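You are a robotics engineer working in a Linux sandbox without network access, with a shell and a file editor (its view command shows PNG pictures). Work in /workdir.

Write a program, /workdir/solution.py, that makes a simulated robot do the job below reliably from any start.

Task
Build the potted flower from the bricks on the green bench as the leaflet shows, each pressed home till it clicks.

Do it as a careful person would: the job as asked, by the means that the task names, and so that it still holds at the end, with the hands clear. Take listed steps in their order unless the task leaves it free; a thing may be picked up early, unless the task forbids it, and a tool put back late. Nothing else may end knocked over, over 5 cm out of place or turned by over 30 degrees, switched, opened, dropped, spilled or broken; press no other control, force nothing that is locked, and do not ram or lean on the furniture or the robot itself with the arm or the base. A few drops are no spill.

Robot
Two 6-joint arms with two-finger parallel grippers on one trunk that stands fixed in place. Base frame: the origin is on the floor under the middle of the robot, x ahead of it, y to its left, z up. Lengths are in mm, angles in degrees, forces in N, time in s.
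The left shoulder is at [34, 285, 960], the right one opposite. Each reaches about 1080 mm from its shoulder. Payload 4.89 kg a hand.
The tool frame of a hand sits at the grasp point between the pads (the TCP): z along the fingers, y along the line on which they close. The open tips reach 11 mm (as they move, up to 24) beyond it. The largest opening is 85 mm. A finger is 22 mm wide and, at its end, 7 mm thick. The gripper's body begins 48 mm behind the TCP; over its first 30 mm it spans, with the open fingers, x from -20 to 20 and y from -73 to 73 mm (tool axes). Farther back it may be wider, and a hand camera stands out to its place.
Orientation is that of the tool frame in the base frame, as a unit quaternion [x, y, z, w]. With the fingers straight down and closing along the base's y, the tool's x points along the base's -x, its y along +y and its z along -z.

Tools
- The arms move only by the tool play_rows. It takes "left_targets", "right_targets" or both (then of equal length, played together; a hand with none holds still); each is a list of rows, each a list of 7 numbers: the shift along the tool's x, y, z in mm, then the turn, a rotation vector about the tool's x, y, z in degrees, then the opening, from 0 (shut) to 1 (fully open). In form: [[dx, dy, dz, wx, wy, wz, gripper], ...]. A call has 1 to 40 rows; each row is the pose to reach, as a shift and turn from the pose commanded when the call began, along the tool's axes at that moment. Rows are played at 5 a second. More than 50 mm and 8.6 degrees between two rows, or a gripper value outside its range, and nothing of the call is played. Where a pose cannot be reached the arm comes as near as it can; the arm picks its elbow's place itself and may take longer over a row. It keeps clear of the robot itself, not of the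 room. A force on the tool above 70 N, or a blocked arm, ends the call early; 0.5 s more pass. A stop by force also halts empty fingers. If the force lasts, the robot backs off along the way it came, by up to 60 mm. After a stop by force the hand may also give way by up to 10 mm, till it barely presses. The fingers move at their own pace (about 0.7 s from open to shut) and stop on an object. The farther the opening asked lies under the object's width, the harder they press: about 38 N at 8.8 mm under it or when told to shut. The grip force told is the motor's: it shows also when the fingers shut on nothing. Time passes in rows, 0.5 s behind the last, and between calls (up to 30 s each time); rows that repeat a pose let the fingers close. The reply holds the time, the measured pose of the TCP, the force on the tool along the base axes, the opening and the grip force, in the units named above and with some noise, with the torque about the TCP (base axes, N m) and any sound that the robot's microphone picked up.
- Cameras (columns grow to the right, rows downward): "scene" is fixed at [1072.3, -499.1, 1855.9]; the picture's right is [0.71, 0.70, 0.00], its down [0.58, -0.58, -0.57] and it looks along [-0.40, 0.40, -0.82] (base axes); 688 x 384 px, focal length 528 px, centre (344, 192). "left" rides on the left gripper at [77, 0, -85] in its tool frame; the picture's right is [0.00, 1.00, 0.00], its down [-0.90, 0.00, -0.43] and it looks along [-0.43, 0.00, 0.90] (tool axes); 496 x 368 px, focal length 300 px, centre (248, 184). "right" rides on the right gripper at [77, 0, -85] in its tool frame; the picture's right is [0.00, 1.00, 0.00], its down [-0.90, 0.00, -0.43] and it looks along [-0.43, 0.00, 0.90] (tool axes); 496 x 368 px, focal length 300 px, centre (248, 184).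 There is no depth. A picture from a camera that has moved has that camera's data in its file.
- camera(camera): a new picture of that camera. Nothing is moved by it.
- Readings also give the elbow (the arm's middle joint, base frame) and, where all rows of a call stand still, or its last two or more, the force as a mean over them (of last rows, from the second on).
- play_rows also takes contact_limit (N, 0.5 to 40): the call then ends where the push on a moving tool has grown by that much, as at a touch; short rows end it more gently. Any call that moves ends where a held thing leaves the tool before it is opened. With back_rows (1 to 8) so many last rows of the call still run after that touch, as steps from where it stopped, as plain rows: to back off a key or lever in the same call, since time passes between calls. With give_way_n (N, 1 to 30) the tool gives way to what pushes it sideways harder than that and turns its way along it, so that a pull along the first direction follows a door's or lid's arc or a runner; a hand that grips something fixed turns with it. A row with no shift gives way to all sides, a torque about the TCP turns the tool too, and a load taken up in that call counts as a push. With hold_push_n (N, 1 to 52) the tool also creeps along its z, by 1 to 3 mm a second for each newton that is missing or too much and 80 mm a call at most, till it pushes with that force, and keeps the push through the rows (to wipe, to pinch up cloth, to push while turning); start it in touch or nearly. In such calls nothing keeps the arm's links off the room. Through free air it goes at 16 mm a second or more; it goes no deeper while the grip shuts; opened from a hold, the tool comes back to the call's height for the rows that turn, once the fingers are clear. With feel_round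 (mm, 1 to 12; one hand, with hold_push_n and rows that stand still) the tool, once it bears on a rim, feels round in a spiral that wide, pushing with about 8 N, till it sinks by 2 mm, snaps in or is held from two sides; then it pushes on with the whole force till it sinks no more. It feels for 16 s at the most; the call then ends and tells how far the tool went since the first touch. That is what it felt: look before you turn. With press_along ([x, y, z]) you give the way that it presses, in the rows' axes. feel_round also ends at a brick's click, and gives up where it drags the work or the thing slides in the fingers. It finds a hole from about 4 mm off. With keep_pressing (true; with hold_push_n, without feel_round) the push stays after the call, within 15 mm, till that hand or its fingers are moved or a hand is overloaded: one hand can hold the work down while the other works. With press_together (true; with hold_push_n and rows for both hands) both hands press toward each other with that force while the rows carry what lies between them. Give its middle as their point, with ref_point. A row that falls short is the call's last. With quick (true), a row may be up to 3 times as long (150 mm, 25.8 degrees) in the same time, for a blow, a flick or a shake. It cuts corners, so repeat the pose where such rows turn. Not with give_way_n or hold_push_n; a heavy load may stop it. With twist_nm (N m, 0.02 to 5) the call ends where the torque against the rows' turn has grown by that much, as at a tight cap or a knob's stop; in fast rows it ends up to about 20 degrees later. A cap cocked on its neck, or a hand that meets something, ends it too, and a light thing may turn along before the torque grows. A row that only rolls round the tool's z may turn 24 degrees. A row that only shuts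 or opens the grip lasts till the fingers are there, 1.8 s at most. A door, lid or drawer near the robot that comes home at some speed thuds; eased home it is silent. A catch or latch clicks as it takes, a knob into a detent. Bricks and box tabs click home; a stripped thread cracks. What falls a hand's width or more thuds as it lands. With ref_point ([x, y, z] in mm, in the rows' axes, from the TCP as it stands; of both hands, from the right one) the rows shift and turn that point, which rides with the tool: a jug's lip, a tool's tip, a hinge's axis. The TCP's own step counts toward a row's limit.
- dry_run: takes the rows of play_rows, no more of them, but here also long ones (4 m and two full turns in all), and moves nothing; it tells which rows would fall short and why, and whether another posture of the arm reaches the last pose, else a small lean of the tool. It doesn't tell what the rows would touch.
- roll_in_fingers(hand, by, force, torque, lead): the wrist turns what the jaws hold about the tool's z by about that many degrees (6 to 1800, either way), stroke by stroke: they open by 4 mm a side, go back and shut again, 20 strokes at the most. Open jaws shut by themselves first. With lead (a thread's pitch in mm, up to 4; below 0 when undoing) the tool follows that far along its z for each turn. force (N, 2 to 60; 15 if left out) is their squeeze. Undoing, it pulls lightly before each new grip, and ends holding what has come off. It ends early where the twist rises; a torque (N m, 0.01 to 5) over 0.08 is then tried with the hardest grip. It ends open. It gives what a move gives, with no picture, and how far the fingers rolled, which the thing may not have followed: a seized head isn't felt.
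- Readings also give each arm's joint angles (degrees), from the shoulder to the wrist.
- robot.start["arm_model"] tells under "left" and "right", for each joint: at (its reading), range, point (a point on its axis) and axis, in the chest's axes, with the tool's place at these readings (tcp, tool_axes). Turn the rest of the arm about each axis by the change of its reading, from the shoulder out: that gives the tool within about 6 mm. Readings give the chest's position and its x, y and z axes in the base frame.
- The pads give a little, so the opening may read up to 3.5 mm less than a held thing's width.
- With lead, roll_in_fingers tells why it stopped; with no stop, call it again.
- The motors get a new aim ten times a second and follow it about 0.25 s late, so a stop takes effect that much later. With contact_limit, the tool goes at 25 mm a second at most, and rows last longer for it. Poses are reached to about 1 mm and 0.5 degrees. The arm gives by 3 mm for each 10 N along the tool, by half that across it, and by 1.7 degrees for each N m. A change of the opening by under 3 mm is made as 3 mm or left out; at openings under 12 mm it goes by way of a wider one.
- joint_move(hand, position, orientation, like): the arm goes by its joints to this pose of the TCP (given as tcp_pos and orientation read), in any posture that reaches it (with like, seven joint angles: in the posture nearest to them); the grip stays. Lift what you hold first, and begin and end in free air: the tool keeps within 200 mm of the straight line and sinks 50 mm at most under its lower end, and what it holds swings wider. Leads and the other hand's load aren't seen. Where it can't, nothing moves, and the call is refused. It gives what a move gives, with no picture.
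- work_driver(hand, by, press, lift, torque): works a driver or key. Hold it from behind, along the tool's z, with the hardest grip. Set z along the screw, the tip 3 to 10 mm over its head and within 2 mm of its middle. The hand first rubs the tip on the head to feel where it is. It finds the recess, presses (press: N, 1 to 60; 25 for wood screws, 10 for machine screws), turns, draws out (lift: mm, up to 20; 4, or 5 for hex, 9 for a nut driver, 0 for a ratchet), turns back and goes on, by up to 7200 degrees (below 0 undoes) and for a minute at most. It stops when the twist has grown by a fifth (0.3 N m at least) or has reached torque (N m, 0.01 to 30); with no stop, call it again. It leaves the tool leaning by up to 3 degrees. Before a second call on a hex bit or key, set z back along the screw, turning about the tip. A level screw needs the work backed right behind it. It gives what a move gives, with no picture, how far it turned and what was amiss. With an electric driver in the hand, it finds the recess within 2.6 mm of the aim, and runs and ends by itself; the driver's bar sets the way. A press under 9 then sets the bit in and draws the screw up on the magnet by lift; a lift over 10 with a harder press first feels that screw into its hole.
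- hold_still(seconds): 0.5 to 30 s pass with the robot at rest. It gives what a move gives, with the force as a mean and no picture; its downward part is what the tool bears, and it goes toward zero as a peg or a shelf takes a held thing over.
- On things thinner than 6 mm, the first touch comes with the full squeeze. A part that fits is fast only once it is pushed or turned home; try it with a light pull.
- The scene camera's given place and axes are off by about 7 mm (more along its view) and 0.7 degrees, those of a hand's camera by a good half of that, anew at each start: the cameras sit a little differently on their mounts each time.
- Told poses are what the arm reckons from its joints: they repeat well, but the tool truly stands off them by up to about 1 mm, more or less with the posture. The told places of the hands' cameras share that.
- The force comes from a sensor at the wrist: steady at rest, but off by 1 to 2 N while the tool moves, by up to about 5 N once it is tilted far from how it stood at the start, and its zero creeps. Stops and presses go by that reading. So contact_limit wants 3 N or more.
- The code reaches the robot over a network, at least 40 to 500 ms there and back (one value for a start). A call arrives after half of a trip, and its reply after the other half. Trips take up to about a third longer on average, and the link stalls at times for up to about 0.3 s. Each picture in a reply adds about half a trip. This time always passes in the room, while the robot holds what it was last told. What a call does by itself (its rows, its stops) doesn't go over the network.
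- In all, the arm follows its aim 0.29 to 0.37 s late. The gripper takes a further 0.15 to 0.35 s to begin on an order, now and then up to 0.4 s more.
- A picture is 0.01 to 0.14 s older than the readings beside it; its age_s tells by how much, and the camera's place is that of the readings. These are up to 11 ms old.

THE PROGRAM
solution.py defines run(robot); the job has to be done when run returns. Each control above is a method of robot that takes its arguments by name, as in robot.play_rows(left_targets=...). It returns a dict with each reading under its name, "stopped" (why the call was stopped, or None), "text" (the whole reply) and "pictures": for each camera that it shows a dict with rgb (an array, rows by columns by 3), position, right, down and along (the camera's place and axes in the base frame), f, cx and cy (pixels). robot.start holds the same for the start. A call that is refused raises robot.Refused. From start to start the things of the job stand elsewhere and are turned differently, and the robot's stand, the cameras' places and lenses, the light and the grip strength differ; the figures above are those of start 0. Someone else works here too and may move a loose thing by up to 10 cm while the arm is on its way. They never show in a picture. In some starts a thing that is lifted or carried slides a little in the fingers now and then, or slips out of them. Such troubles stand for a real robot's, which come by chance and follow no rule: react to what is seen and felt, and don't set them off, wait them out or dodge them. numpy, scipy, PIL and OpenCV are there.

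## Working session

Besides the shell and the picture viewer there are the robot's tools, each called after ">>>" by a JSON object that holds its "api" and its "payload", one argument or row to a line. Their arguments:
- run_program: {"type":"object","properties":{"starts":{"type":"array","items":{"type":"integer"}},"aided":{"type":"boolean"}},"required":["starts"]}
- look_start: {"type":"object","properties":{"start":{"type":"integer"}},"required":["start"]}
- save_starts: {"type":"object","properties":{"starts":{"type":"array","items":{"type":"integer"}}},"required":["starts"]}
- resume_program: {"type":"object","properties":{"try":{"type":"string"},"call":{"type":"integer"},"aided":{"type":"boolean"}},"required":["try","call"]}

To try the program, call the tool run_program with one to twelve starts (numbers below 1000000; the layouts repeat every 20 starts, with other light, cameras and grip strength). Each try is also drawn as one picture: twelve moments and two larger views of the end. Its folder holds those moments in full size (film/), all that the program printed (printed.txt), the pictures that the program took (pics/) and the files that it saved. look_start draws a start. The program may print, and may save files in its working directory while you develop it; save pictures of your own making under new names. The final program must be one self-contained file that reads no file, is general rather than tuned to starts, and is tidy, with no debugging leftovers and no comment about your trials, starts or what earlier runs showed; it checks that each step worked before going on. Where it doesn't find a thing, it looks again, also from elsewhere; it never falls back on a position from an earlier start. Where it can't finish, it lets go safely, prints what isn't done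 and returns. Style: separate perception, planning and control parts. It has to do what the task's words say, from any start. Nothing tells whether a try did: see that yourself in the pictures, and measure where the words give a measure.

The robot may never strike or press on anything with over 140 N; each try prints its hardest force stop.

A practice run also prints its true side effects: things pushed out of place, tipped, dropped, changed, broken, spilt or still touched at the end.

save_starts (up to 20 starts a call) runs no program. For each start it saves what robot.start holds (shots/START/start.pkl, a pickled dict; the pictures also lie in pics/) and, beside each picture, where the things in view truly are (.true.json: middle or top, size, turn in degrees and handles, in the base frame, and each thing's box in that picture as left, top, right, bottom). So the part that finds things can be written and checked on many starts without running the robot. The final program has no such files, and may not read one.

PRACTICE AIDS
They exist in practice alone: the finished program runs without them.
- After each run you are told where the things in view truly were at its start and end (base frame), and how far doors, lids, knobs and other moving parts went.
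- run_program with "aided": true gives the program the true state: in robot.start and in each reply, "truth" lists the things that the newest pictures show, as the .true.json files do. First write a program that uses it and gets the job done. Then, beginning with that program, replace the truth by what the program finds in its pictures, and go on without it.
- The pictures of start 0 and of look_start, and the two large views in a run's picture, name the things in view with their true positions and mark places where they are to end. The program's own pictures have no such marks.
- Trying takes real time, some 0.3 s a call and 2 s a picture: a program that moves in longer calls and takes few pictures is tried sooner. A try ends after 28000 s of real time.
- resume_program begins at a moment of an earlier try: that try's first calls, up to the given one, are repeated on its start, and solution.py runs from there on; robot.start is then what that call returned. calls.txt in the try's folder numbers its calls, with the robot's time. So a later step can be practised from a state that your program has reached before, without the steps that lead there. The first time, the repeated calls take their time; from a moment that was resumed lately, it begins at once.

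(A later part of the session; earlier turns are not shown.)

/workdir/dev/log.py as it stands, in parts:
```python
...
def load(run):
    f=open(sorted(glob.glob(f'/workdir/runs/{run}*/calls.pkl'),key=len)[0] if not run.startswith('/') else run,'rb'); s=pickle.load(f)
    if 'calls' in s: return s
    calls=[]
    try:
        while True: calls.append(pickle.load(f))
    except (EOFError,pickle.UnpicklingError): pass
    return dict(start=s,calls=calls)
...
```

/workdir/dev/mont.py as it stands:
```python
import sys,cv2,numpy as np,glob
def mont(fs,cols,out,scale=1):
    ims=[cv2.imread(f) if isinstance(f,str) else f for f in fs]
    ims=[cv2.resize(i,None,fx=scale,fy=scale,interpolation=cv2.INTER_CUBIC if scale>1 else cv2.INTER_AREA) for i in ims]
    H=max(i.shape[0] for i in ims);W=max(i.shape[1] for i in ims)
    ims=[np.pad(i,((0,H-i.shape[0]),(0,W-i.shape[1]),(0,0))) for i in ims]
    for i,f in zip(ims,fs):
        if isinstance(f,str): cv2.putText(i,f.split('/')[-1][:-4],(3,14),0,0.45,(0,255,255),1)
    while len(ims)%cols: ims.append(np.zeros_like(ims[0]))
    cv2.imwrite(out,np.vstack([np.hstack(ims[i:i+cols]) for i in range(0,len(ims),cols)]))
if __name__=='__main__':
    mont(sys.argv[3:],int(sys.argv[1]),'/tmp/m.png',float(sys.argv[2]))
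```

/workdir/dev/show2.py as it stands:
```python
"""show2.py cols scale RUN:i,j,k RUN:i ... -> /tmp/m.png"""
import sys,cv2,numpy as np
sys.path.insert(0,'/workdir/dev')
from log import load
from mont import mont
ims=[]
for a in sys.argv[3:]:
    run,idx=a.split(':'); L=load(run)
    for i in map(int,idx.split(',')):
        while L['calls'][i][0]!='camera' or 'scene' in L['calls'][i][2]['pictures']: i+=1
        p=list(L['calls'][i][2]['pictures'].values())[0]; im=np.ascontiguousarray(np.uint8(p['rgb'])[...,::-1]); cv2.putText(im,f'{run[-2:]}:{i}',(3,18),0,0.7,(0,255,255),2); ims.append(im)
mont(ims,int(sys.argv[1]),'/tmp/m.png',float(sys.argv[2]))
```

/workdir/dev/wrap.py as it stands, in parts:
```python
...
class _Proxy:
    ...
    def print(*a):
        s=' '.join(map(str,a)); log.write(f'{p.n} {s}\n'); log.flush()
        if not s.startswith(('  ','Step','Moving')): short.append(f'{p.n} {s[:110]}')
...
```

```bash
cd /workdir; cat > /tmp/s1.py <<'EOF'
import pickle,glob,re,numpy as np,sys
np.set_printoptions(suppress=True,precision=1,linewidth=200)
from scipy.spatial.transform import Rotation as R
want=sys.argv[1]
for f in sorted(glob.glob('/tmp/study_*.pkl')):
    for d in pickle.load(open(f,'rb')):
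        if want!='all' and d['kind'][0]!=want: continue
        dp=(d['found']-d['prior'])[:3,3]; rot=R.from_matrix(d['found'][:3,:3]@d['prior'][:3,:3].T).as_rotvec(degrees=True)
        N=' | '.join(n.strip() for _,n in d['notes'] if not n.strip().startswith(('first','aside')))
        print(d['run'][:3],d['run'][9:].rjust(6),d['i'],'b',d['built'],'w%2.0f'%d['width'],'dp',dp,'rot',rot,'pos',d['found'][:3,3],['CLICK','SLID','NEITHER','T'][d['outcome'] if d['outcome']!='trouble' else 3],N[:70])
EOF
python3 /tmp/s1.py black
```

```text
032  70015 204 b 4 w64 dp [-0.8  0.4  0. ] rot [ 0.  -0.  -0.2] pos [-0.8  0.4 18.8] SLID touch [-0.5  0.8  3.9] | touch [0.4 0.2 2.7] | slid -6.4 [-0.6]
032  70015 258 b 5 w64 dp [-1.2  0.5  1.3] rot [-0.1 -0.9  0.2] pos [-1.2  0.5 20.1] SLID touch [-0.3  0.5  4.2] | touch [ 0.1 -0.2  2.7] | slid -8.3 [-1.1]
032   9340 171 b 4 w64 dp [-0.  -0.1  0.2] rot [0. 0. 0.] pos [-0.  -0.1 18.9] SLID touch [-0.2  0.3  3.2] | slid -7.9 []
032   9340 205 b 5 w64 dp [-1.7 -0.   2.6] rot [-0.  -0.6 -0. ] pos [-1.7 -0.  21.4] SLID touch [0.3 0.6 1.1] | slid -10.7 [-10.9]
033  81001 219 b 4 w64 dp [-0.5  0.4  0.1] rot [ 0.   0.  -0.1] pos [-0.5  0.4 18.9] CLICK touch [-0.3 -0.3  3.4] | end -2.7 [-0.6]
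033  81001 242 b 5 w64 dp [0.1 0.4 0.1] rot [ 0.  0. -0.] pos [ 0.1  0.4 18.9] SLID touch [-0.1 -0.1  2.8] | slid -5.5 [-5.6]
033  82303 178 b 4 w64 dp [-0.1 -0.3  0.1] rot [-0.   0.   0.1] pos [-0.1 -0.3 18.9] NEITHER touch [ 0.4 -0.   4. ] | end 3.4 [] | end 3.0 []
033  82303 201 b 4 w64 dp [-0.6  0.  -0.1] rot [-0. -0.  0.] pos [-0.7 -0.2 18.8] NEITHER touch [1.1 0.5 2.5] | end 2.5 [] | end 2.3 []
033  82303 224 b 4 w64 dp [-0.  -0.1 -0.1] rot [-0.  -0.1  0. ] pos [-0.7 -0.3 18.7] NEITHER touch [-0.1  0.   2.9] | end 2.8 [] | end 2.8 []
033  82303 247 b 4 w64 dp [ 0.   0.  -0.1] rot [ 0.  -0.1 -0.1] pos [-0.7 -0.3 18.6] CLICK touch [-0.1  0.3  2.2] | end -1.1 [-1.3]
033  82303 271 b 5 w64 dp [-0.8 -0.2  0.1] rot [-0.   0.1  0. ] pos [-0.8 -0.2 18.9] CLICK touch [0.8 0.2 2.9] | end -1.0 [-1.3]
033  83605 186 b 4 w64 dp [0.2 0.  1.1] rot [-0.1  0.9  0.3] pos [ 0.2  0.  19.9] CLICK touch [ 0.4 -0.2  3.2] | end -1.7 [-1.9]
033  83605 211 b 5 w64 dp [-1.5  0.1  1.2] rot [ 0.  -2.  -0.1] pos [-1.5  0.1 20. ] NEITHER touch [0.  0.5 2.9] | end 1.8 [] | end 1.7 []
033  83605 257 b 5 w64 dp [-0.6 -0.1  1.5] rot [-0.  -0.4  0. ] pos [-0.6 -0.1 20.3] NEITHER touch [-0.3 -0.2  3.4] | end 1.6 [] | end 1.3 []
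033  83605 304 b 5 w64 dp [-1.  -0.1  1. ] rot [-0.1  0.3  0.1] pos [-1.  -0.1 19.8] CLICK touch [ 0.2 -0.4  3.3] | end 2.5 [] | end -2.0 [-1.8]
033  84907 215 b 4 w64 dp [-0.3 -0.   0.2] rot [-0.   0.1  0. ] pos [-0.3 -0.  18.9] CLICK touch [-0.1 -0.1  3.5] | end -1.5 [-1.7]
033  84907 239 b 5 w64 dp [0.5 0.  0.2] rot [-0.  0.  0.] pos [ 0.5  0.  19. ] CLICK touch [0.5 0.2 3.5] | touch [-0.1  0.8  3.7] | touch [-0.1  0.8  3.7] 
033  86209 155 b 4 w64 dp [ 0.1 -0.2  0.2] rot [ 0.   0.  -0.1] pos [ 0.1 -0.2 18.9] CLICK touch [-0.3 -0.1  3. ] | end -1.7 [-1.8]
033  86209 178 b 5 w64 dp [ 0.2 -0.2  0.1] rot [-0.  -0.   0.1] pos [ 0.2 -0.2 18.9] CLICK touch [ 0.8 -0.5  3.4] | touch [0.1 0.1 3.4] | end -1.6 [0.3]
033  87513 196 b 4 w64 dp [-0.4 -0.1  2.4] rot [ 0.   0.8 -0.1] pos [-0.4 -0.1 21.2] NEITHER touch [ 0.  -0.2  2.8] | end -0.1 [] | end -0.3 []
033  87513 241 b 4 w64 dp [-0.8  0.1  1.8] rot [-0.1  0.2  0.3] pos [-0.8  0.1 20.6] NEITHER touch [0.3 0.6 2.6] | end 0.6 [] | end -0.6 []
033  87513 286 b 4 w64 dp [-1.3  0.   1.9] rot [-0.  -0.4  0. ] pos [-1.3  0.  20.7] NEITHER touch [-0.1  0.2  2.6] | end 0.4 [] | end 0.0 []
033  87513 331 b 4 w64 dp [ 0.4 -0.1  0.1] rot [ 0.   0.  -0.1] pos [ 0.4 -0.1 18.9] CLICK touch [-0.1  0.   3.7] | end -1.4 [0.5]
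033  87513 355 b 5 w64 dp [-1.4 -0.   1.8] rot [-0.  -0.3 -0.1] pos [-1.4 -0.  20.6] NEITHER touch [ 0.3 -0.1  2.8] | end 0.2 [] | end -0.3 []
033  87513 401 b 5 w64 dp [ 0.2 -0.2  0.1] rot [-0.   0.   0.1] pos [ 0.2 -0.2 18.9] CLICK touch [0.5 0.3 3.5] | touch [0.6 0.2 3.4] | touch [0.8 0.  3.5] | touc
033  88817 274 b 4 w64 dp [-0.6 -0.1  1.4] rot [-0.1  0.2  0.1] pos [-0.6 -0.1 20.2] SLID touch [-0.1 -0.7  3.9] | touch [-0.  -0.1  3.7] | slid -14.7 []
033  88817 328 b 5 w64 dp [-1.4 -0.1  1.2] rot [-0.1  0.1  0.1] pos [-1.4 -0.1 20. ] SLID touch [1.  0.6 2.7] | slid -13.9 []
033  90119 199 b 4 w64 dp [0.3 0.1 1.6] rot [-0.   0.6  0.1] pos [ 0.3  0.1 20.4] CLICK touch [ 0.3 -0.3  2.9] | end -5.6 [-4.4]
033  90119 224 b 5 w64 dp [0.2 0.1 1.6] rot [-0.1  0.3  0.1] pos [ 0.2  0.1 20.4] CLICK touch [0.1 0.2 2.8] | end -4.3 [-4.6]
033  91402 278 b 4 w64 dp [-0.3  0.2  0.2] rot [-0.   0.1 -0. ] pos [-0.3  0.2 18.9] CLICK touch [-0.4  0.3  3.3] | touch [-0.6  0.3  3. ] | end -2.0 [-2.4]
033  91402 305 b 5 w64 dp [0.2 0.2 1.1] rot [-0.  -0.3 -0. ] pos [ 0.2  0.2 19.9] CLICK touch [-0.1 -0.1  2.6] | end -3.5 [-3.5]
033  92708 233 b 4 w64 dp [-0.8  0.3  1.2] rot [-0.   0.4  0. ] pos [-0.8  0.3 20. ] CLICK touch [-0.2  0.7  2. ] | end -2.8 [-2.9]
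033  92708 257 b 5 w64 dp [-2.4  0.6  2.9] rot [-0.1 -0.9  0.1] pos [-2.4  0.6 21.7] CLICK touch [0.3 0.3 1.7] | end -1.0 [] | end -4.5 [-4.9]
033  94012 229 b 4 w64 dp [0.  0.1 0.1] rot [-0.   0.   0.1] pos [ 0.   0.1 18.9] SLID touch [0.1 0.2 3.1] | slid -7.9 []
033  94012 265 b 5 w64 dp [-0.4  0.2  0.1] rot [-0.   0.   0.1] pos [-0.4  0.2 18.9] SLID touch [-0.1  0.1  3.3] | slid -7.4 [-0.7]
033  95316 179 b 4 w64 dp [-0.4  0.3  0.1] rot [ 0.  0. -0.] pos [-0.4  0.3 18.8] CLICK touch [-0.8 -0.2  2.9] | end -1.0 [-1.2]
033  95316 203 b 5 w64 dp [-2.1  0.1  1.3] rot [-0.  -0.1  0.2] pos [-2.1  0.1 20.1] NEITHER touch [0.2 0.2 2.7] | end 1.5 [] | end 1.3 []
033  95316 250 b 5 w64 dp [-0.3  0.3  0.8] rot [-0.1 -0.3  0.1] pos [-0.3  0.3 19.6] CLICK touch [ 0.1 -0.1  2.8] | end -1.5 [-1.7]
```

```bash
cd /workdir; sleep 420; cat > /tmp/s2.py <<'EOF'
import pickle,glob,re,numpy as np,sys
np.set_printoptions(suppress=True,precision=1,linewidth=200)
from scipy.spatial.transform import Rotation as R
from collections import Counter
C=Counter(); T=Counter()
for f in sorted(glob.glob('/tmp/study_*.pkl')):
    for d in pickle.load(open(f,'rb')):
        dp=(d['found']-d['prior'])[:3,3]; rot=R.from_matrix(d['found'][:3,:3]@d['prior'][:3,:3].T).as_rotvec(degrees=True)
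        o=['CLICK','SLID','NEITHER','T'][d['outcome'] if d['outcome']!='trouble' else 3]
        big=abs(dp[2])>0.7
        C[(d['kind'][0],d['kind'][1],big,o)]+=1
        if d['kind'][0]!='black' and (big or o in('NEITHER','T')):
            N=' | '.join(n.strip() for _,n in d['notes'] if not n.strip().startswith(('first','aside')))
            print(d['run'][:3],d['run'][9:].rjust(6),d['i'],d['kind'][0],'b',d['built'],'w%2.0f'%d['width'],'dp',dp,'rot',rot,o,N[:60])
for k in sorted(C): print(k,C[k])
EOF
python3 /tmp/s2.py; ls /tmp/study_* | wc -l
```

```text
031   9320 304 red b 9 w32 dp [-0.5 -0.3 -1.2] rot [-0.   0.5  0. ] CLICK touch [0.8 0.5 3.7] | touch [-0.2  0.2  3.3] | end 0.4 [0.4]
031   9320 373 red b 12 w32 dp [-0.9 -0.3  5.7] rot [ 0.  -0.3 -0. ] CLICK touch [ 0.3 -0.2  1.2] | end -1.4 [-1.5]
031   9322 378 red b 9 w32 dp [0.5 0.  0. ] rot [ 0.  -0.1  0.1] NEITHER touch [-0.1 -0.4  4.7] | end 5.2 [] | end 4.2 []
032  31008 361 green b 8 w32 dp [-0.2 -0.2  0. ] rot [ 0.  0. -0.] T 
032  31008 457 red b 11 w32 dp [-0.6 -0.1 -0. ] rot [-0.   0.1 -0. ] NEITHER touch [-0.7 -0.1  4.3] | touch [ 0.1 -0.3  4.2] | end 4.1 []
032  31008 479 red b 11 w32 dp [ 1.3 -0.1 -1.1] rot [ 0.   1.4 -0.1] CLICK touch [0.2 0.2 2.7] | end 0.6 [0.6]
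032  31008 497 red b 12 w32 dp [-0.5 -0.2  1.5] rot [ 0.   0.1 -0.1] CLICK touch [-0.  -0.2  1.2] | end -0.8 [-0.8]
032  50002 205 orange b 2 w32 dp [0.1 0.4 2.6] rot [-0.  -0.4  0.2] CLICK touch [0.4 0.  3.2] | end -0.7 [-0.8]
032  50011 39 orange b 0 w32 dp [ 0.3 -0.2 -0.4] rot [ 0.  -0.1  0. ] NEITHER touch [-0.2 -0.4  3.9] | end 2.8 [] | end 2.5 []
032  50011 62 orange b 0 w32 dp [ 0.4  0.2 -2.1] rot [-0.1 -0.1  0. ] CLICK touch [0.4 0.1 3.5] | end 0.1 [0.1]
032  50011 114 orange b 2 w32 dp [0.7 0.1 1.6] rot [ 0.  -0.4 -0.1] CLICK touch [-0.   0.2  3.8] | end -0.3 [-0.5]
032  50011 306 yellow b 10 w32 dp [-0.   0.2  1.2] rot [-0.1  0.1  0.3] CLICK touch [0.2 0.3 2.9] | end -0.1 [0.]
032  60006 301 green b 6 w32 dp [ 1.   0.2 -0. ] rot [ 0. -0.  0.] NEITHER touch [-0.1 -0.5  5. ] | end 5.0 [] | end 5.0 []
032  60006 366 green b 8 w32 dp [-0.1  0.2  4.7] rot [ 0.  -0.5  0.1] CLICK touch [0.  0.6 2.9] | end -0.1 [-0.1]
032  60006 430 red b 11 w32 dp [ 0.1  0.2 -1.1] rot [-0.   0.1  0.1] CLICK touch [0.1 0.5 2.4] | end 0.2 [-0.]
032  60006 466 red b 13 w32 dp [0.4 0.3 4.1] rot [ 0.  -0.7  0.1] CLICK touch [-0.2 -0.1  3.8] | end 0.5 [0.3]
032  60016 141 orange b 2 w32 dp [-0.3 -0.2 -0.2] rot [-0.  -0.   0.2] NEITHER touch [ 0.4 -0.3  3.7] | end 3.7 [] | end 3.6 []
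032  60016 432 white b 14 w32 dp [0.1 0.1 0.1] rot [-0.   0.1  0. ] NEITHER touch [ 0.  -0.4  4.5] | end 4.3 [] | end 4.3 []
032  70015 356 green b 8 w32 dp [-0.8  0.4  1.1] rot [ 0.  -0.1 -0.1] CLICK touch [-0.1 -0.2  2.8] | end -1.7 [-1.8]
032   9340 394 red b 13 w64 dp [-0.3 -0.1  0.1] rot [-0.  0.  0.] NEITHER touch [-0.3  0.2  3.3] | end -1.9 [] | end -1.9 []
033  82303 394 yellow b 10 w32 dp [-0.1 -0.3  3.1] rot [ 0.  -0.3 -0. ] CLICK touch [0.2 0.2 3.3] | end 0.3 [0.2]
033  84907 141 orange b 2 w32 dp [ 0.3 -0.1 -0.1] rot [-0. -0. -0.] NEITHER touch [-0.7  0.6  4.1] | touch [-0.5  0.1  3.9] | end 3.9 []
033  84907 437 white b 14 w32 dp [-0.4  0.2  1.3] rot [-0.  -1.4  0.1] CLICK touch [ 0.4 -0.1  2.5] | end -0.5 [-0.7]
033  86209 342 red b 13 w64 dp [-0.  -0.1  3.2] rot [-0.  -0.4  0.1] CLICK touch [-0.1 -0.1  3.2] | end -0.8 [-1.]
033  86209 366 white b 14 w32 dp [-0.1  0.1 -0. ] rot [-0. -0.  0.] NEITHER touch [-0.7 -0.2  3.4] | touch [-0.2  0.2  4.3] | end 4.1 []
033  87513 101 orange b 0 w32 dp [ 0.9 -0.2 -1.2] rot [0.  0.2 0.1] CLICK touch [ 0.4 -0.7  4.4] | touch [0.1 0.  4.2] | end 0.8 [0.7]
033  87513 432 green b 6 w32 dp [ 0.5 -0.1  0. ] rot [ 0. -0. -0.] NEITHER touch [0.2 0.3 4.6] | end 4.5 [] | end 4.5 []
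033  87513 453 green b 6 w32 dp [-0.1  0.  -0. ] rot [ 0.  0. -0.] NEITHER touch [0.  0.3 4.6] | end 4.6 [] | end 4.5 []
033  87513 506 green b 7 w32 dp [-0.1 -0.3  1.6] rot [-0.  -0.4  0.4] CLICK touch [-0.6 -0.   2.8] | end -0.5 [-0.3]
033  87513 546 red b 9 w32 dp [ 0.8 -0.2 -0.9] rot [ 0.  -0.1  0.1] CLICK touch [ 0.5 -0.2  4.9] | touch [0.6 0.2 5.2] | touch [-0.3  
033  87513 638 red b 13 w32 dp [ 0.2 -0.2  0.1] rot [ 0. -0.  0.] NEITHER touch [0.1 0.3 4.9] | end 4.8 [] | end 4.8 []
033  88817 152 orange b 2 w32 dp [-0.7  0.  -0.2] rot [ 0.  -0.1  0.2] NEITHER touch [-0.5  0.1  3.9] | touch [ 0.3 -0.4  3.4] | end 0.6 []
033  88817 361 green b 6 w32 dp [ 0.1 -0.  -0. ] rot [-0.  0.  0.] NEITHER touch [ 0.1 -0.2  4.2] | end 0.6 [] | end 0.4 []
033  88817 432 green b 8 w32 dp [-0.3 -0.1  0. ] rot [-0.   0.1  0. ] NEITHER touch [-0.3 -0.2  4.9] | end 3.7 [] | end 3.0 []
033  88817 453 green b 8 w32 dp [ 0.3 -0.1 -1.9] rot [-0.1  1.5  0.3] NEITHER touch [ 0.1 -1.   5. ] | touch [-0.3 -0.1  4.7] | end 4.3 []
033  88817 477 green b 8 w32 dp [-0.4  0.  -0.1] rot [-0.  0.  0.] NEITHER touch [0.6 0.4 4.3] | touch [ 0.  -0.2  4.1] | end 4.1 [] | 
033  88817 501 green b 8 w32 dp [-0.1  0.  -0. ] rot [-0.   0.1  0. ] NEITHER touch [-0.4 -0.1  4.1] | end 4.1 [] | end 4.0 []
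033  88817 522 green b 8 w32 dp [ 0.  0. -0.] rot [-0.   0.1  0. ] NEITHER touch [-0.5  0.2  4.3] | touch [0.2 0.6 4.1] | touch [0.  0.
033  88817 552 green b 8 w32 dp [ 0.  0. -0.] rot [-0.   0.1 -0. ] NEITHER touch [ 0.5 -0.2  4.1] | touch [-0.  -0.2  4.1] | end 4.0 []
033  88817 576 green b 8 w32 dp [ 0. -0. -0.] rot [ 0.   0.1 -0. ] NEITHER touch [-0.2  0.2  4.3] | end 4.1 [] | end 4.1 []
033  90119 381 red b 11 w32 dp [0.4 0.1 1.6] rot [ 0.  -0.5  0. ] CLICK touch [-0.6  0.   2.7] | end 0.7 [0.6]
033  91402 212 orange b 1 w64 dp [0.1 0.2 1.4] rot [-0.1  0.3  0.2] CLICK touch [0.2 0.3 3. ] | end -2.9 [-0.5]
033  92708 284 green b 6 w32 dp [-0.1  0.3  0.1] rot [0.  1.4 0. ] NEITHER touch [ 0.2 -0.1  3.6] | end 0.2 [] | end 0.2 []
033  92708 402 yellow b 10 w32 dp [0.9 0.1 2.4] rot [0. 1. 0.] NEITHER touch [-0.1 -0.2  3.6] | end 1.0 [] | end 0.9 []
033  95316 295 green b 7 w32 dp [0.4 0.2 0.1] rot [0.  0.1 0.3] NEITHER touch [0.  0.7 4.9] | touch [-0.1  0.3  4.9] | end 4.7 [] | 
033  95316 442 red b 13 w32 dp [-1.5  0.2  4. ] rot [ 0.  -0.4  0.4] CLICK touch [-0.1  0.2  3.1] | end -0.4 [-0.6]
('black', 4, np.False_, 'CLICK') 26
('black', 4, np.False_, 'NEITHER') 4
('black', 4, np.False_, 'SLID') 6
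('black', 4, np.True_, 'CLICK') 16
('black', 4, np.True_, 'NEITHER') 8
('black', 4, np.True_, 'SLID') 6
('green', 2, np.False_, 'CLICK') 50
('green', 2, np.False_, 'NEITHER') 11
('green', 2, np.False_, 'T') 1
('green', 2, np.True_, 'CLICK') 2
('green', 2, np.True_, 'NEITHER') 1
('green', 6, np.False_, 'CLICK') 26
('green', 6, np.False_, 'NEITHER') 1
('green', 6, np.True_, 'CLICK') 1
('orange', 4, np.False_, 'CLICK') 98
('orange', 4, np.False_, 'NEITHER') 4
('orange', 4, np.False_, 'SLID') 4
('orange', 4, np.True_, 'CLICK') 5
('red', 2, np.False_, 'CLICK') 49
('red', 2, np.False_, 'NEITHER') 1
('red', 2, np.True_, 'CLICK') 5
('red', 4, np.False_, 'CLICK') 48
('red', 4, np.False_, 'NEITHER') 3
('red', 4, np.True_, 'CLICK') 5
('white', 2, np.False_, 'CLICK') 26
('white', 2, np.False_, 'NEITHER') 2
('white', 2, np.True_, 'CLICK') 1
('yellow', 2, np.False_, 'CLICK') 24
('yellow', 2, np.True_, 'CLICK') 2
('yellow', 2, np.True_, 'NEITHER') 1
27
```

```bash
cd /workdir; awk '$1>=355 && $1<=640' runs/033_start88817/log.txt | grep -v stick; python3 dev/show2.py 3 1.0 033_start88817:432,453,477,522,576,598; cat > /tmp/s3.py <<'EOF'
import pickle,numpy as np,sys
np.set_printoptions(suppress=True,precision=2,linewidth=200)
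from scipy.spatial.transform import Rotation as R
for d in pickle.load(open('/tmp/study_033_start88817.pkl','rb')):
    if d['built'] in (6,7,8):
        seat=d['seated']@d['found']; rel=np.linalg.inv(d['base'])@seat
        print(d['i'],d['built'],'held',d['found'][:3,3],R.from_matrix(d['found'][:3,:3]).as_euler('xyz',degrees=True),'seat',seat[:3,3],np.degrees(np.arctan2(seat[1,0],seat[0,0])).round(1),'base',d['base'][:3,3],np.degrees(np.arctan2(d['base'][1,0],d['base'][0,0])).round(1),d['outcome'])
EOF
python3 /tmp/s3.py
```

```text
367    touch [ 0.1 -0.2  4.2]
367    first 4.2
371    end 0.6 []
375    end 0.4 []
389    fingertips 1.2 []
396    fingertips 1.4 []
399    confirm True [0.94 1.   1.   0.93] 2.6
399 Step 5: the green 2x2 brick is pressed home.
403    low grip 0.3 44.3
414    touch [-0.2  0.5  3.7]
417    touch [-0.3 -0.4  3.8]
417    first 3.8
421    end -0.5 [-0.5]
424    confirm True [0.95 0.96 1.   0.96] 1.5
424 Step 6: the green 2x6 plate is pressed home.
438    touch [-0.3 -0.2  4.9]
438    first 4.9
442    end 3.7 []
446    end 3.0 []
459    touch [ 0.1 -1.   5. ]
462    touch [-0.3 -0.1  4.7]
462    first 4.7
466    end 4.3 []
470    end 4.0 []
483    touch [0.6 0.4 4.3]
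486    touch [ 0.  -0.2  4.1]
486    first 4.1
490    end 4.1 []
494    end 4.0 []
507    touch [-0.4 -0.1  4.1]
507    first 4.1
511    end 4.1 []
515    end 4.0 []
528    touch [-0.5  0.2  4.3]
531    touch [0.2 0.6 4.1]
534    touch [0.  0.8 3.9]
537    touch [0.5 0.3 4.2]
537    first 4.2
541    end 4.1 []
545    end 4.1 []
558    touch [ 0.5 -0.2  4.1]
561    touch [-0.  -0.2  4.1]
561    first 4.1
565    end 4.0 []
569    end 4.0 []
581    touch [-0.2  0.2  4.3]
581    first 4.3
585    end 4.1 []
589    end 4.1 []
602    touch [ 0.1 -0.3  4.1]
602    first 4.1
606    end 0.3 [0.2]
609    confirm True [0.95 1.   1.   0.98] 2.9
609 Trouble: the green 2x2 brick stands too high.
617    fingertips 0.1 [0.]
620    confirm True [0.89 1.   1.   0.94] 0.5
620 Step 7: the green 2x2 brick is pressed home.
634    touch [-0.3  0.2  4. ]
634    first 4.0
638    end 0.3 [1.1]
361 6 held [ 0.09 -0.03 29.94] [-179.99   -0.02 -179.96] seat [ 646.43 -123.59  790.4 ] -6.3 base [ 646.82 -123.24  739.26] -6.1 2
408 7 held [ 0.13 -0.02 24.14] [-180.      0.19 -179.79] seat [ 646.31 -123.88  809.87] -6.5 base [ 646.18 -123.81  739.26] -6.5 0
432 8 held [-0.32 -0.07 29.97] [179.93  -0.01 -89.95] seat [ 645.14 -124.48  815.95] -6.2 base [ 645.04 -124.56  739.26] -6.6 2
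453 8 held [-0.03 -0.19 28.11] [178.43  -0.13 -89.7 ] seat [ 644.98 -125.27  816.24] -6.3 base [ 645.41 -124.53  739.26] -6.6 2
477 8 held [-0.39 -0.15 28.05] [178.42  -0.14 -89.66] seat [ 645.41 -125.18  816.23] -5.7 base [ 645.35 -124.86  739.26] -6.6 2
501 8 held [-0.53 -0.11 28.04] [178.34  -0.15 -89.65] seat [ 645.57 -123.49  816.05] -6.0 base [ 645.37 -124.92  739.26] -6.6 2
522 8 held [-0.5  -0.09 28.02] [178.27  -0.15 -89.65] seat [ 644.67 -124.39  816.06] -5.8 base [ 645.42 -124.94  739.26] -6.5 2
552 8 held [-0.5  -0.06 28.  ] [178.21  -0.15 -89.65] seat [ 646.68 -124.54  816.24] -5.7 base [ 645.58 -124.86  739.26] -6.5 2
576 8 held [-0.45 -0.07 27.96] [178.15  -0.15 -89.66] seat [ 646.05 -126.39  815.86] -5.6 base [ 646.08 -125.11  739.26] -6.5 2
596 8 held [-0.42 -0.08 27.94] [178.11  -0.15 -89.68] seat [ 646.68 -122.    816.21] -6.7 base [ 646.24 -124.93  739.26] -6.4 0
```

View /tmp/m.png

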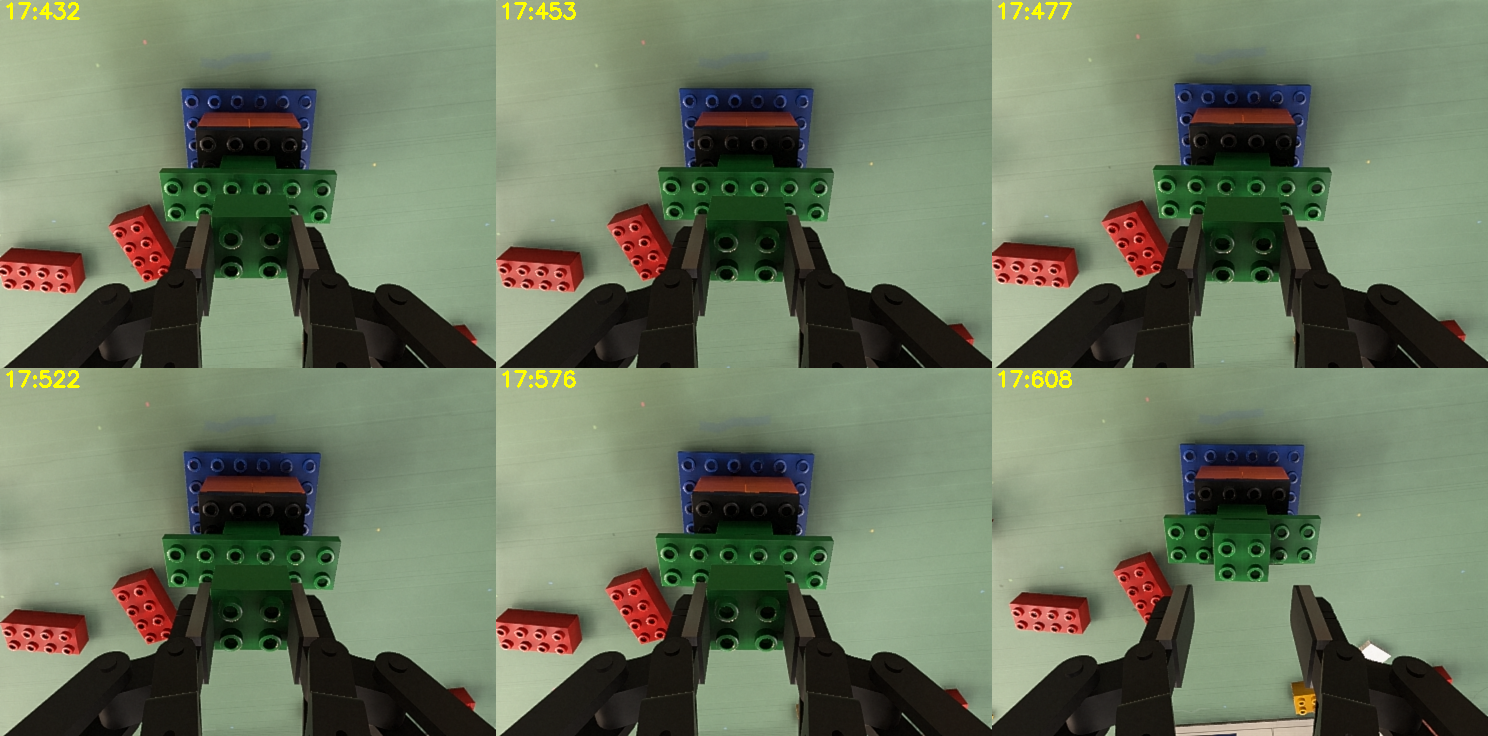

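```bash
cd /workdir; cat dev/clicks.py; python3 dev/clicks.py 033; python3 dev/log.py 033_start88817 361 400; python3 dev/log.py 033_start88817 0 800 | grep -E "click|pop"
```

```text
import sys,glob,re
for d in sorted(r for a in sys.argv[1:] for r in glob.glob(f'/workdir/runs/{a}_*')):
    acc=[];out=[];n=0
    for l in open(d+'/log.txt'):
        m=re.match(r'(\d+)\s+(end|fingertips|slid) (\S+) \[(.*)\]',l)
        if m: acc.append((m[1],m[2],float(m[3]),[float(x) for x in m[4].split()]))
        if ' Step ' in l:
            n+=1
            if not any(c<1.8 for a in acc for c in a[3]): out.append((l.strip(),acc))
            elif not acc[-1][3]: out.append(('early',l.strip()[:40],acc))
            acc=[]
    print(d[-11:],n); [print('    ',o) for o in out]
_start81001 15
     ('early', '284 Step 4: the black 2x4 plate is press', [('254', 'slid', -5.5, [-5.6]), ('265', 'fingertips', 0.0, []), ('273', 'fingertips', 0.0, []), ('281', 'fingertips', 0.0, [])])
_start82303 15
_start83605 15
_start84907 15
_start86209 15
_start87513 15
_start88817 15
     ('early', '265 Step 3: the orange 2x4 brick is pres', [('235', 'slid', -8.5, [-8.6]), ('246', 'fingertips', 0.1, []), ('254', 'fingertips', 0.1, []), ('262', 'fingertips', 0.0, [])])
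     ('318 Step 4: the black 2x4 plate is pressed home.', [('288', 'slid', -14.7, []), ('299', 'fingertips', 4.1, []), ('307', 'fingertips', 4.3, []), ('315', 'fingertips', 0.8, [])])
     ('399 Step 5: the green 2x2 brick is pressed home.', [('371', 'end', 0.6, []), ('375', 'end', 0.4, []), ('389', 'fingertips', 1.2, []), ('396', 'fingertips', 1.4, [])])
_start90119 15
_start91402 15
_start92708 15
_start94012 15
     ('early', '219 Step 3: the orange 2x4 brick is pres', [('189', 'slid', -8.4, [-8.6]), ('200', 'fingertips', -0.3, []), ('208', 'fingertips', -0.1, []), ('216', 'fingertips', -0.2, [])])
     ('early', '306 Step 4: the black 2x4 plate is press', [('276', 'slid', -7.4, [-0.7]), ('287', 'fingertips', -0.2, []), ('295', 'fingertips', -0.2, []), ('303', 'fingertips', -0.2, [])])
_start95316 15
361 camera right
362 t852 play r n3 g0  p[ 646.1 -123.5  850.7] (-6, 0) F[ 0.9 -0.6 -0.7] w31.6  
363 t855 play r n10 g0 {'contact_limit': 5.0} p[ 646.4 -123.2  827. ] (-6, 0) F[1.  0.1 1.4] w31.6  
364 t857 play r n3 g0  p[ 647.2 -123.8  826.4] (-6, 0) F[ 0.3 -0.1  2.4] w31.6  
365 t858 play r n3 g0  p[ 646.9 -123.9  826.1] (-6, 0) F[ 0.2 -0.5  2.8] w31.6  
366 t860 play r n4 g0 {'contact_limit': 4} p[ 646.7 -123.8  824.5] (-6, 0) F[ 0.3 -0.3  0.7] w31.6  stopped in row 3 (right hand): the force on the tool changed by as muc
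367 t862 play r n6 g0 {'hold_push_n': 8} p[ 646.7 -123.7  824.5] (-6, 0) F[-1.6 -1.4  8.7] w31.6  
368 t865 play r n6 g0 {'hold_push_n': 14} p[ 646.5 -123.7  824. ] (-6, 0) F[-1.   0.3 13.7] w31.6  
369 t867 play r n6 g0 {'hold_push_n': 21} p[ 646.7 -123.5  820.8] (-6, 0) F[-1.8  0.  19.9] w31.6  
370 t869 play r n6 g0 {'hold_push_n': 1} p[ 646.8 -123.4  820.9] (-6, 0) F[ 1.1 -0.4  0.3] w31.6  
371 t872 play r n6 g0 {'hold_push_n': 8} p[ 646.6 -123.7  820.8] (-6, 0) F[1.1 1.  8.4] w31.6  
372 t874 play r n6 g0 {'hold_push_n': 14} p[ 646.6 -123.7  820.8] (-6, 0) F[-0.6  0.1 14.8] w31.6  
373 t876 play r n6 g0 {'hold_push_n': 21} p[ 646.6 -123.7  820.5] (-6, 0) F[-2.  -0.6 20.7] w31.6  
374 t878 play r n6 g0 {'hold_push_n': 1} p[ 646.8 -123.7  820.7] (-6, 0) F[ 1.4 -0.7  0.2] w31.6  
375 camera right
376 t881 play r n3 g0  p[ 646.6 -123.6  826.5] (-6, 0) F[ 0.9  0.1 -1.7] w31.6  
377 camera right
378 t884 play r n15 g0 {'contact_limit': 5.0} p[ 646.9 -123.7  820.8] (-6, 0) F[ 0.9 -0.4  0.1] w31.6  stopped in row 5 (right hand): the force on the tool changed by as muc
379 t886 play r n3 g44  p[ 646.9 -123.7  820.7] (-6, 0) F[ 0.7 -0.5 -0.5] w43.5  
380 t888 play r n6 g44  p[ 646.4 -123.6  875.2] (-6, 0) F[ 0.9 -0.7 -0.7] w43.5  
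381 camera right
382 t892 play r n3 g0  p[ 646.2 -124.3  868.4] (-7, 0) F[ 0.2 -0.6 -0.2] w0.0  
383 t894 play r n3 g0  p[ 645.2 -123.6  868.4] (-7, 0) F[ 0.7 -0.5 -0.1] w0.0  
384 t897 play r n13 g0 {'contact_limit': 5.0} p[ 646.2 -123.2  839.8] (-7, 0) F[ 0.5 -0.3  0.7] w0.0  stopped in row 13 (right hand): the force on the tool changed by as mu
385 t900 play r n6 g0 {'hold_push_n': 8} p[ 646.2 -123.1  839.6] (-7, 0) F[-1.3 -1.2  8.6] w0.0  
386 t902 play r n6 g0 {'hold_push_n': 14} p[ 646.3 -123.1  839.5] (-7, 0) F[-2.6 -1.5 15. ] w0.0  
387 t904 play r n6 g0 {'hold_push_n': 21} p[ 646.1 -122.8  838.9] (-7, 0) F[-2.6 -0.6 21.5] w0.0  
388 t906 play r n6 g0 {'hold_push_n': 1} p[ 646.1 -122.8  839.2] (-7, 0) F[ 0.3 -0.4  2.4] w0.0  
389 t908 play r n3 g0  p[ 645.8 -122.9  850.6] (-7, 0) F[ 0.3 -0.4 -0.5] w0.0  
390 t910 play r n3 g0  p[ 646.6 -123.7  850.5] (-7, 0) F[ 0.7 -0.5 -0.8] w0.0  
391 t912 play r n7 g0 {'contact_limit': 5.0} p[ 645.5 -123.7  839.4] (-7, 0) F[ 0.7 -0.3  1. ] w0.0  stopped in row 7 (right hand): the force on the tool changed by as muc
392 t914 play r n6 g0 {'hold_push_n': 8} p[ 645.5 -123.8  839.2] (-7, 0) F[1.9 1.1 6.6] w0.0  
393 t917 play r n6 g0 {'hold_push_n': 14} p[ 645.5 -123.8  839.1] (-7, 0) F[-0.1  0.5 15. ] w0.0  
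394 t919 play r n6 g0 {'hold_push_n': 21} p[ 645.5 -123.8  838.9] (-7, 0) F[-1.9 -0.4 21.6] w0.0  
395 t922 play r n6 g0 {'hold_push_n': 1} p[ 645.6 -123.7  839.4] (-7, 0) F[ 1.  -0.4  0.4] w0.0  
396 t923 play r n3 g0  p[ 645.5 -123.9  851. ] (-7, 0) F[ 0.7 -0.7 -0.8] w0.0  
397 t925 play r n5 g85  p[ 645.3 -123.9  892.5] (-7, 0) F[ 0.6 -0.2 -0.5] w85.3  
398 camera right
399 t932 play r n23 g44  p[374.1 -31.3 817.7] (-221, 1) F[ 0.9 -0.5 -0.4] w44.3  
117 t317 play r n6 g0 {'hold_push_n': 21} p[ 641.4 -138.6  775.9] (-5, 0) F[-0.5 -1.8 17.9] w31.6 click 
139 t366 play r n6 g0 {'hold_push_n': 30} p[ 643.9 -106.1  768.1] (86, 0) F[-3.  -3.1 27.8] w63.7 click 
212 t519 play r n6 g0 {'hold_push_n': 30} p[ 628.1 -119.6  792.6] (85, 0) F[-7.1 -2.4 30.7] w31.6 click 
233 t566 play r n6 g0 {'hold_push_n': 30} p[ 660.1 -123.7  781. ] (-5, -1) F[-1.8 -0.9 19.1] w63.7 click 
348 t820 play r n6 g0 {'hold_push_n': 21} p[ 647.4 -106.2  818.5] (84, 0) F[-4.5  0.8 21.6] w0.0 click 
419 t978 play r n6 g0 {'hold_push_n': 21} p[ 646.3 -124.1  833.5] (-7, -1) F[-2.4 -2.4 21.8] w31.6 click 
604 t1332 play r n6 g0 {'hold_push_n': 21} p[ 646.1 -124.4  844.3] (84, -2) F[-1.2 -1.6 15.1] w31.6 click 
614 t1354 play r n6 g0 {'hold_push_n': 14} p[ 645.7 -123.8  863.6] (84, 0) F[-2.  -1.5 12.8] w0.0 click 
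635 t1400 play r n6 g0 {'hold_push_n': 14} p[ 645.7 -123.6  866.7] (-7, 0) F[-0.4  0.3 14.3] w31.6 click 
659 t1452 play r n6 g0 {'hold_push_n': 21} p[ 646.  -123.5  883.5] (-7, 0) F[-1.6 -0.4 18.3] w31.6 click 
677 t1493 play r n6 g0 {'hold_push_n': 8} p[ 614.6 -120.   884.4] (-7, -1) F[-1.9 -0.9  8.2] w31.6 click 
695 t1536 play r n6 g0 {'hold_push_n': 8} p[ 678.2 -127.6  884.5] (-7, 0) F[-0.8 -1.5  7.3] w31.6 click 
715 t1584 play r n6 g0 {'hold_push_n': 21} p[ 645.7 -123.6  903.6] (-7, 0) F[-1.5 -0.5 19.7] w31.6 click 
738 t1634 play r n6 g0 {'hold_push_n': 14} p[ 644.7 -124.6  917.6] (-7, 0) F[ 0.1 -0.3 13.7] w31.6 click 
739 t1637 play r n6 g0 {'hold_push_n': 21} p[ 645.5 -124.4  914.5] (-7, 0) F[-0.6 -0.6 16.3] w31.6 click 
```

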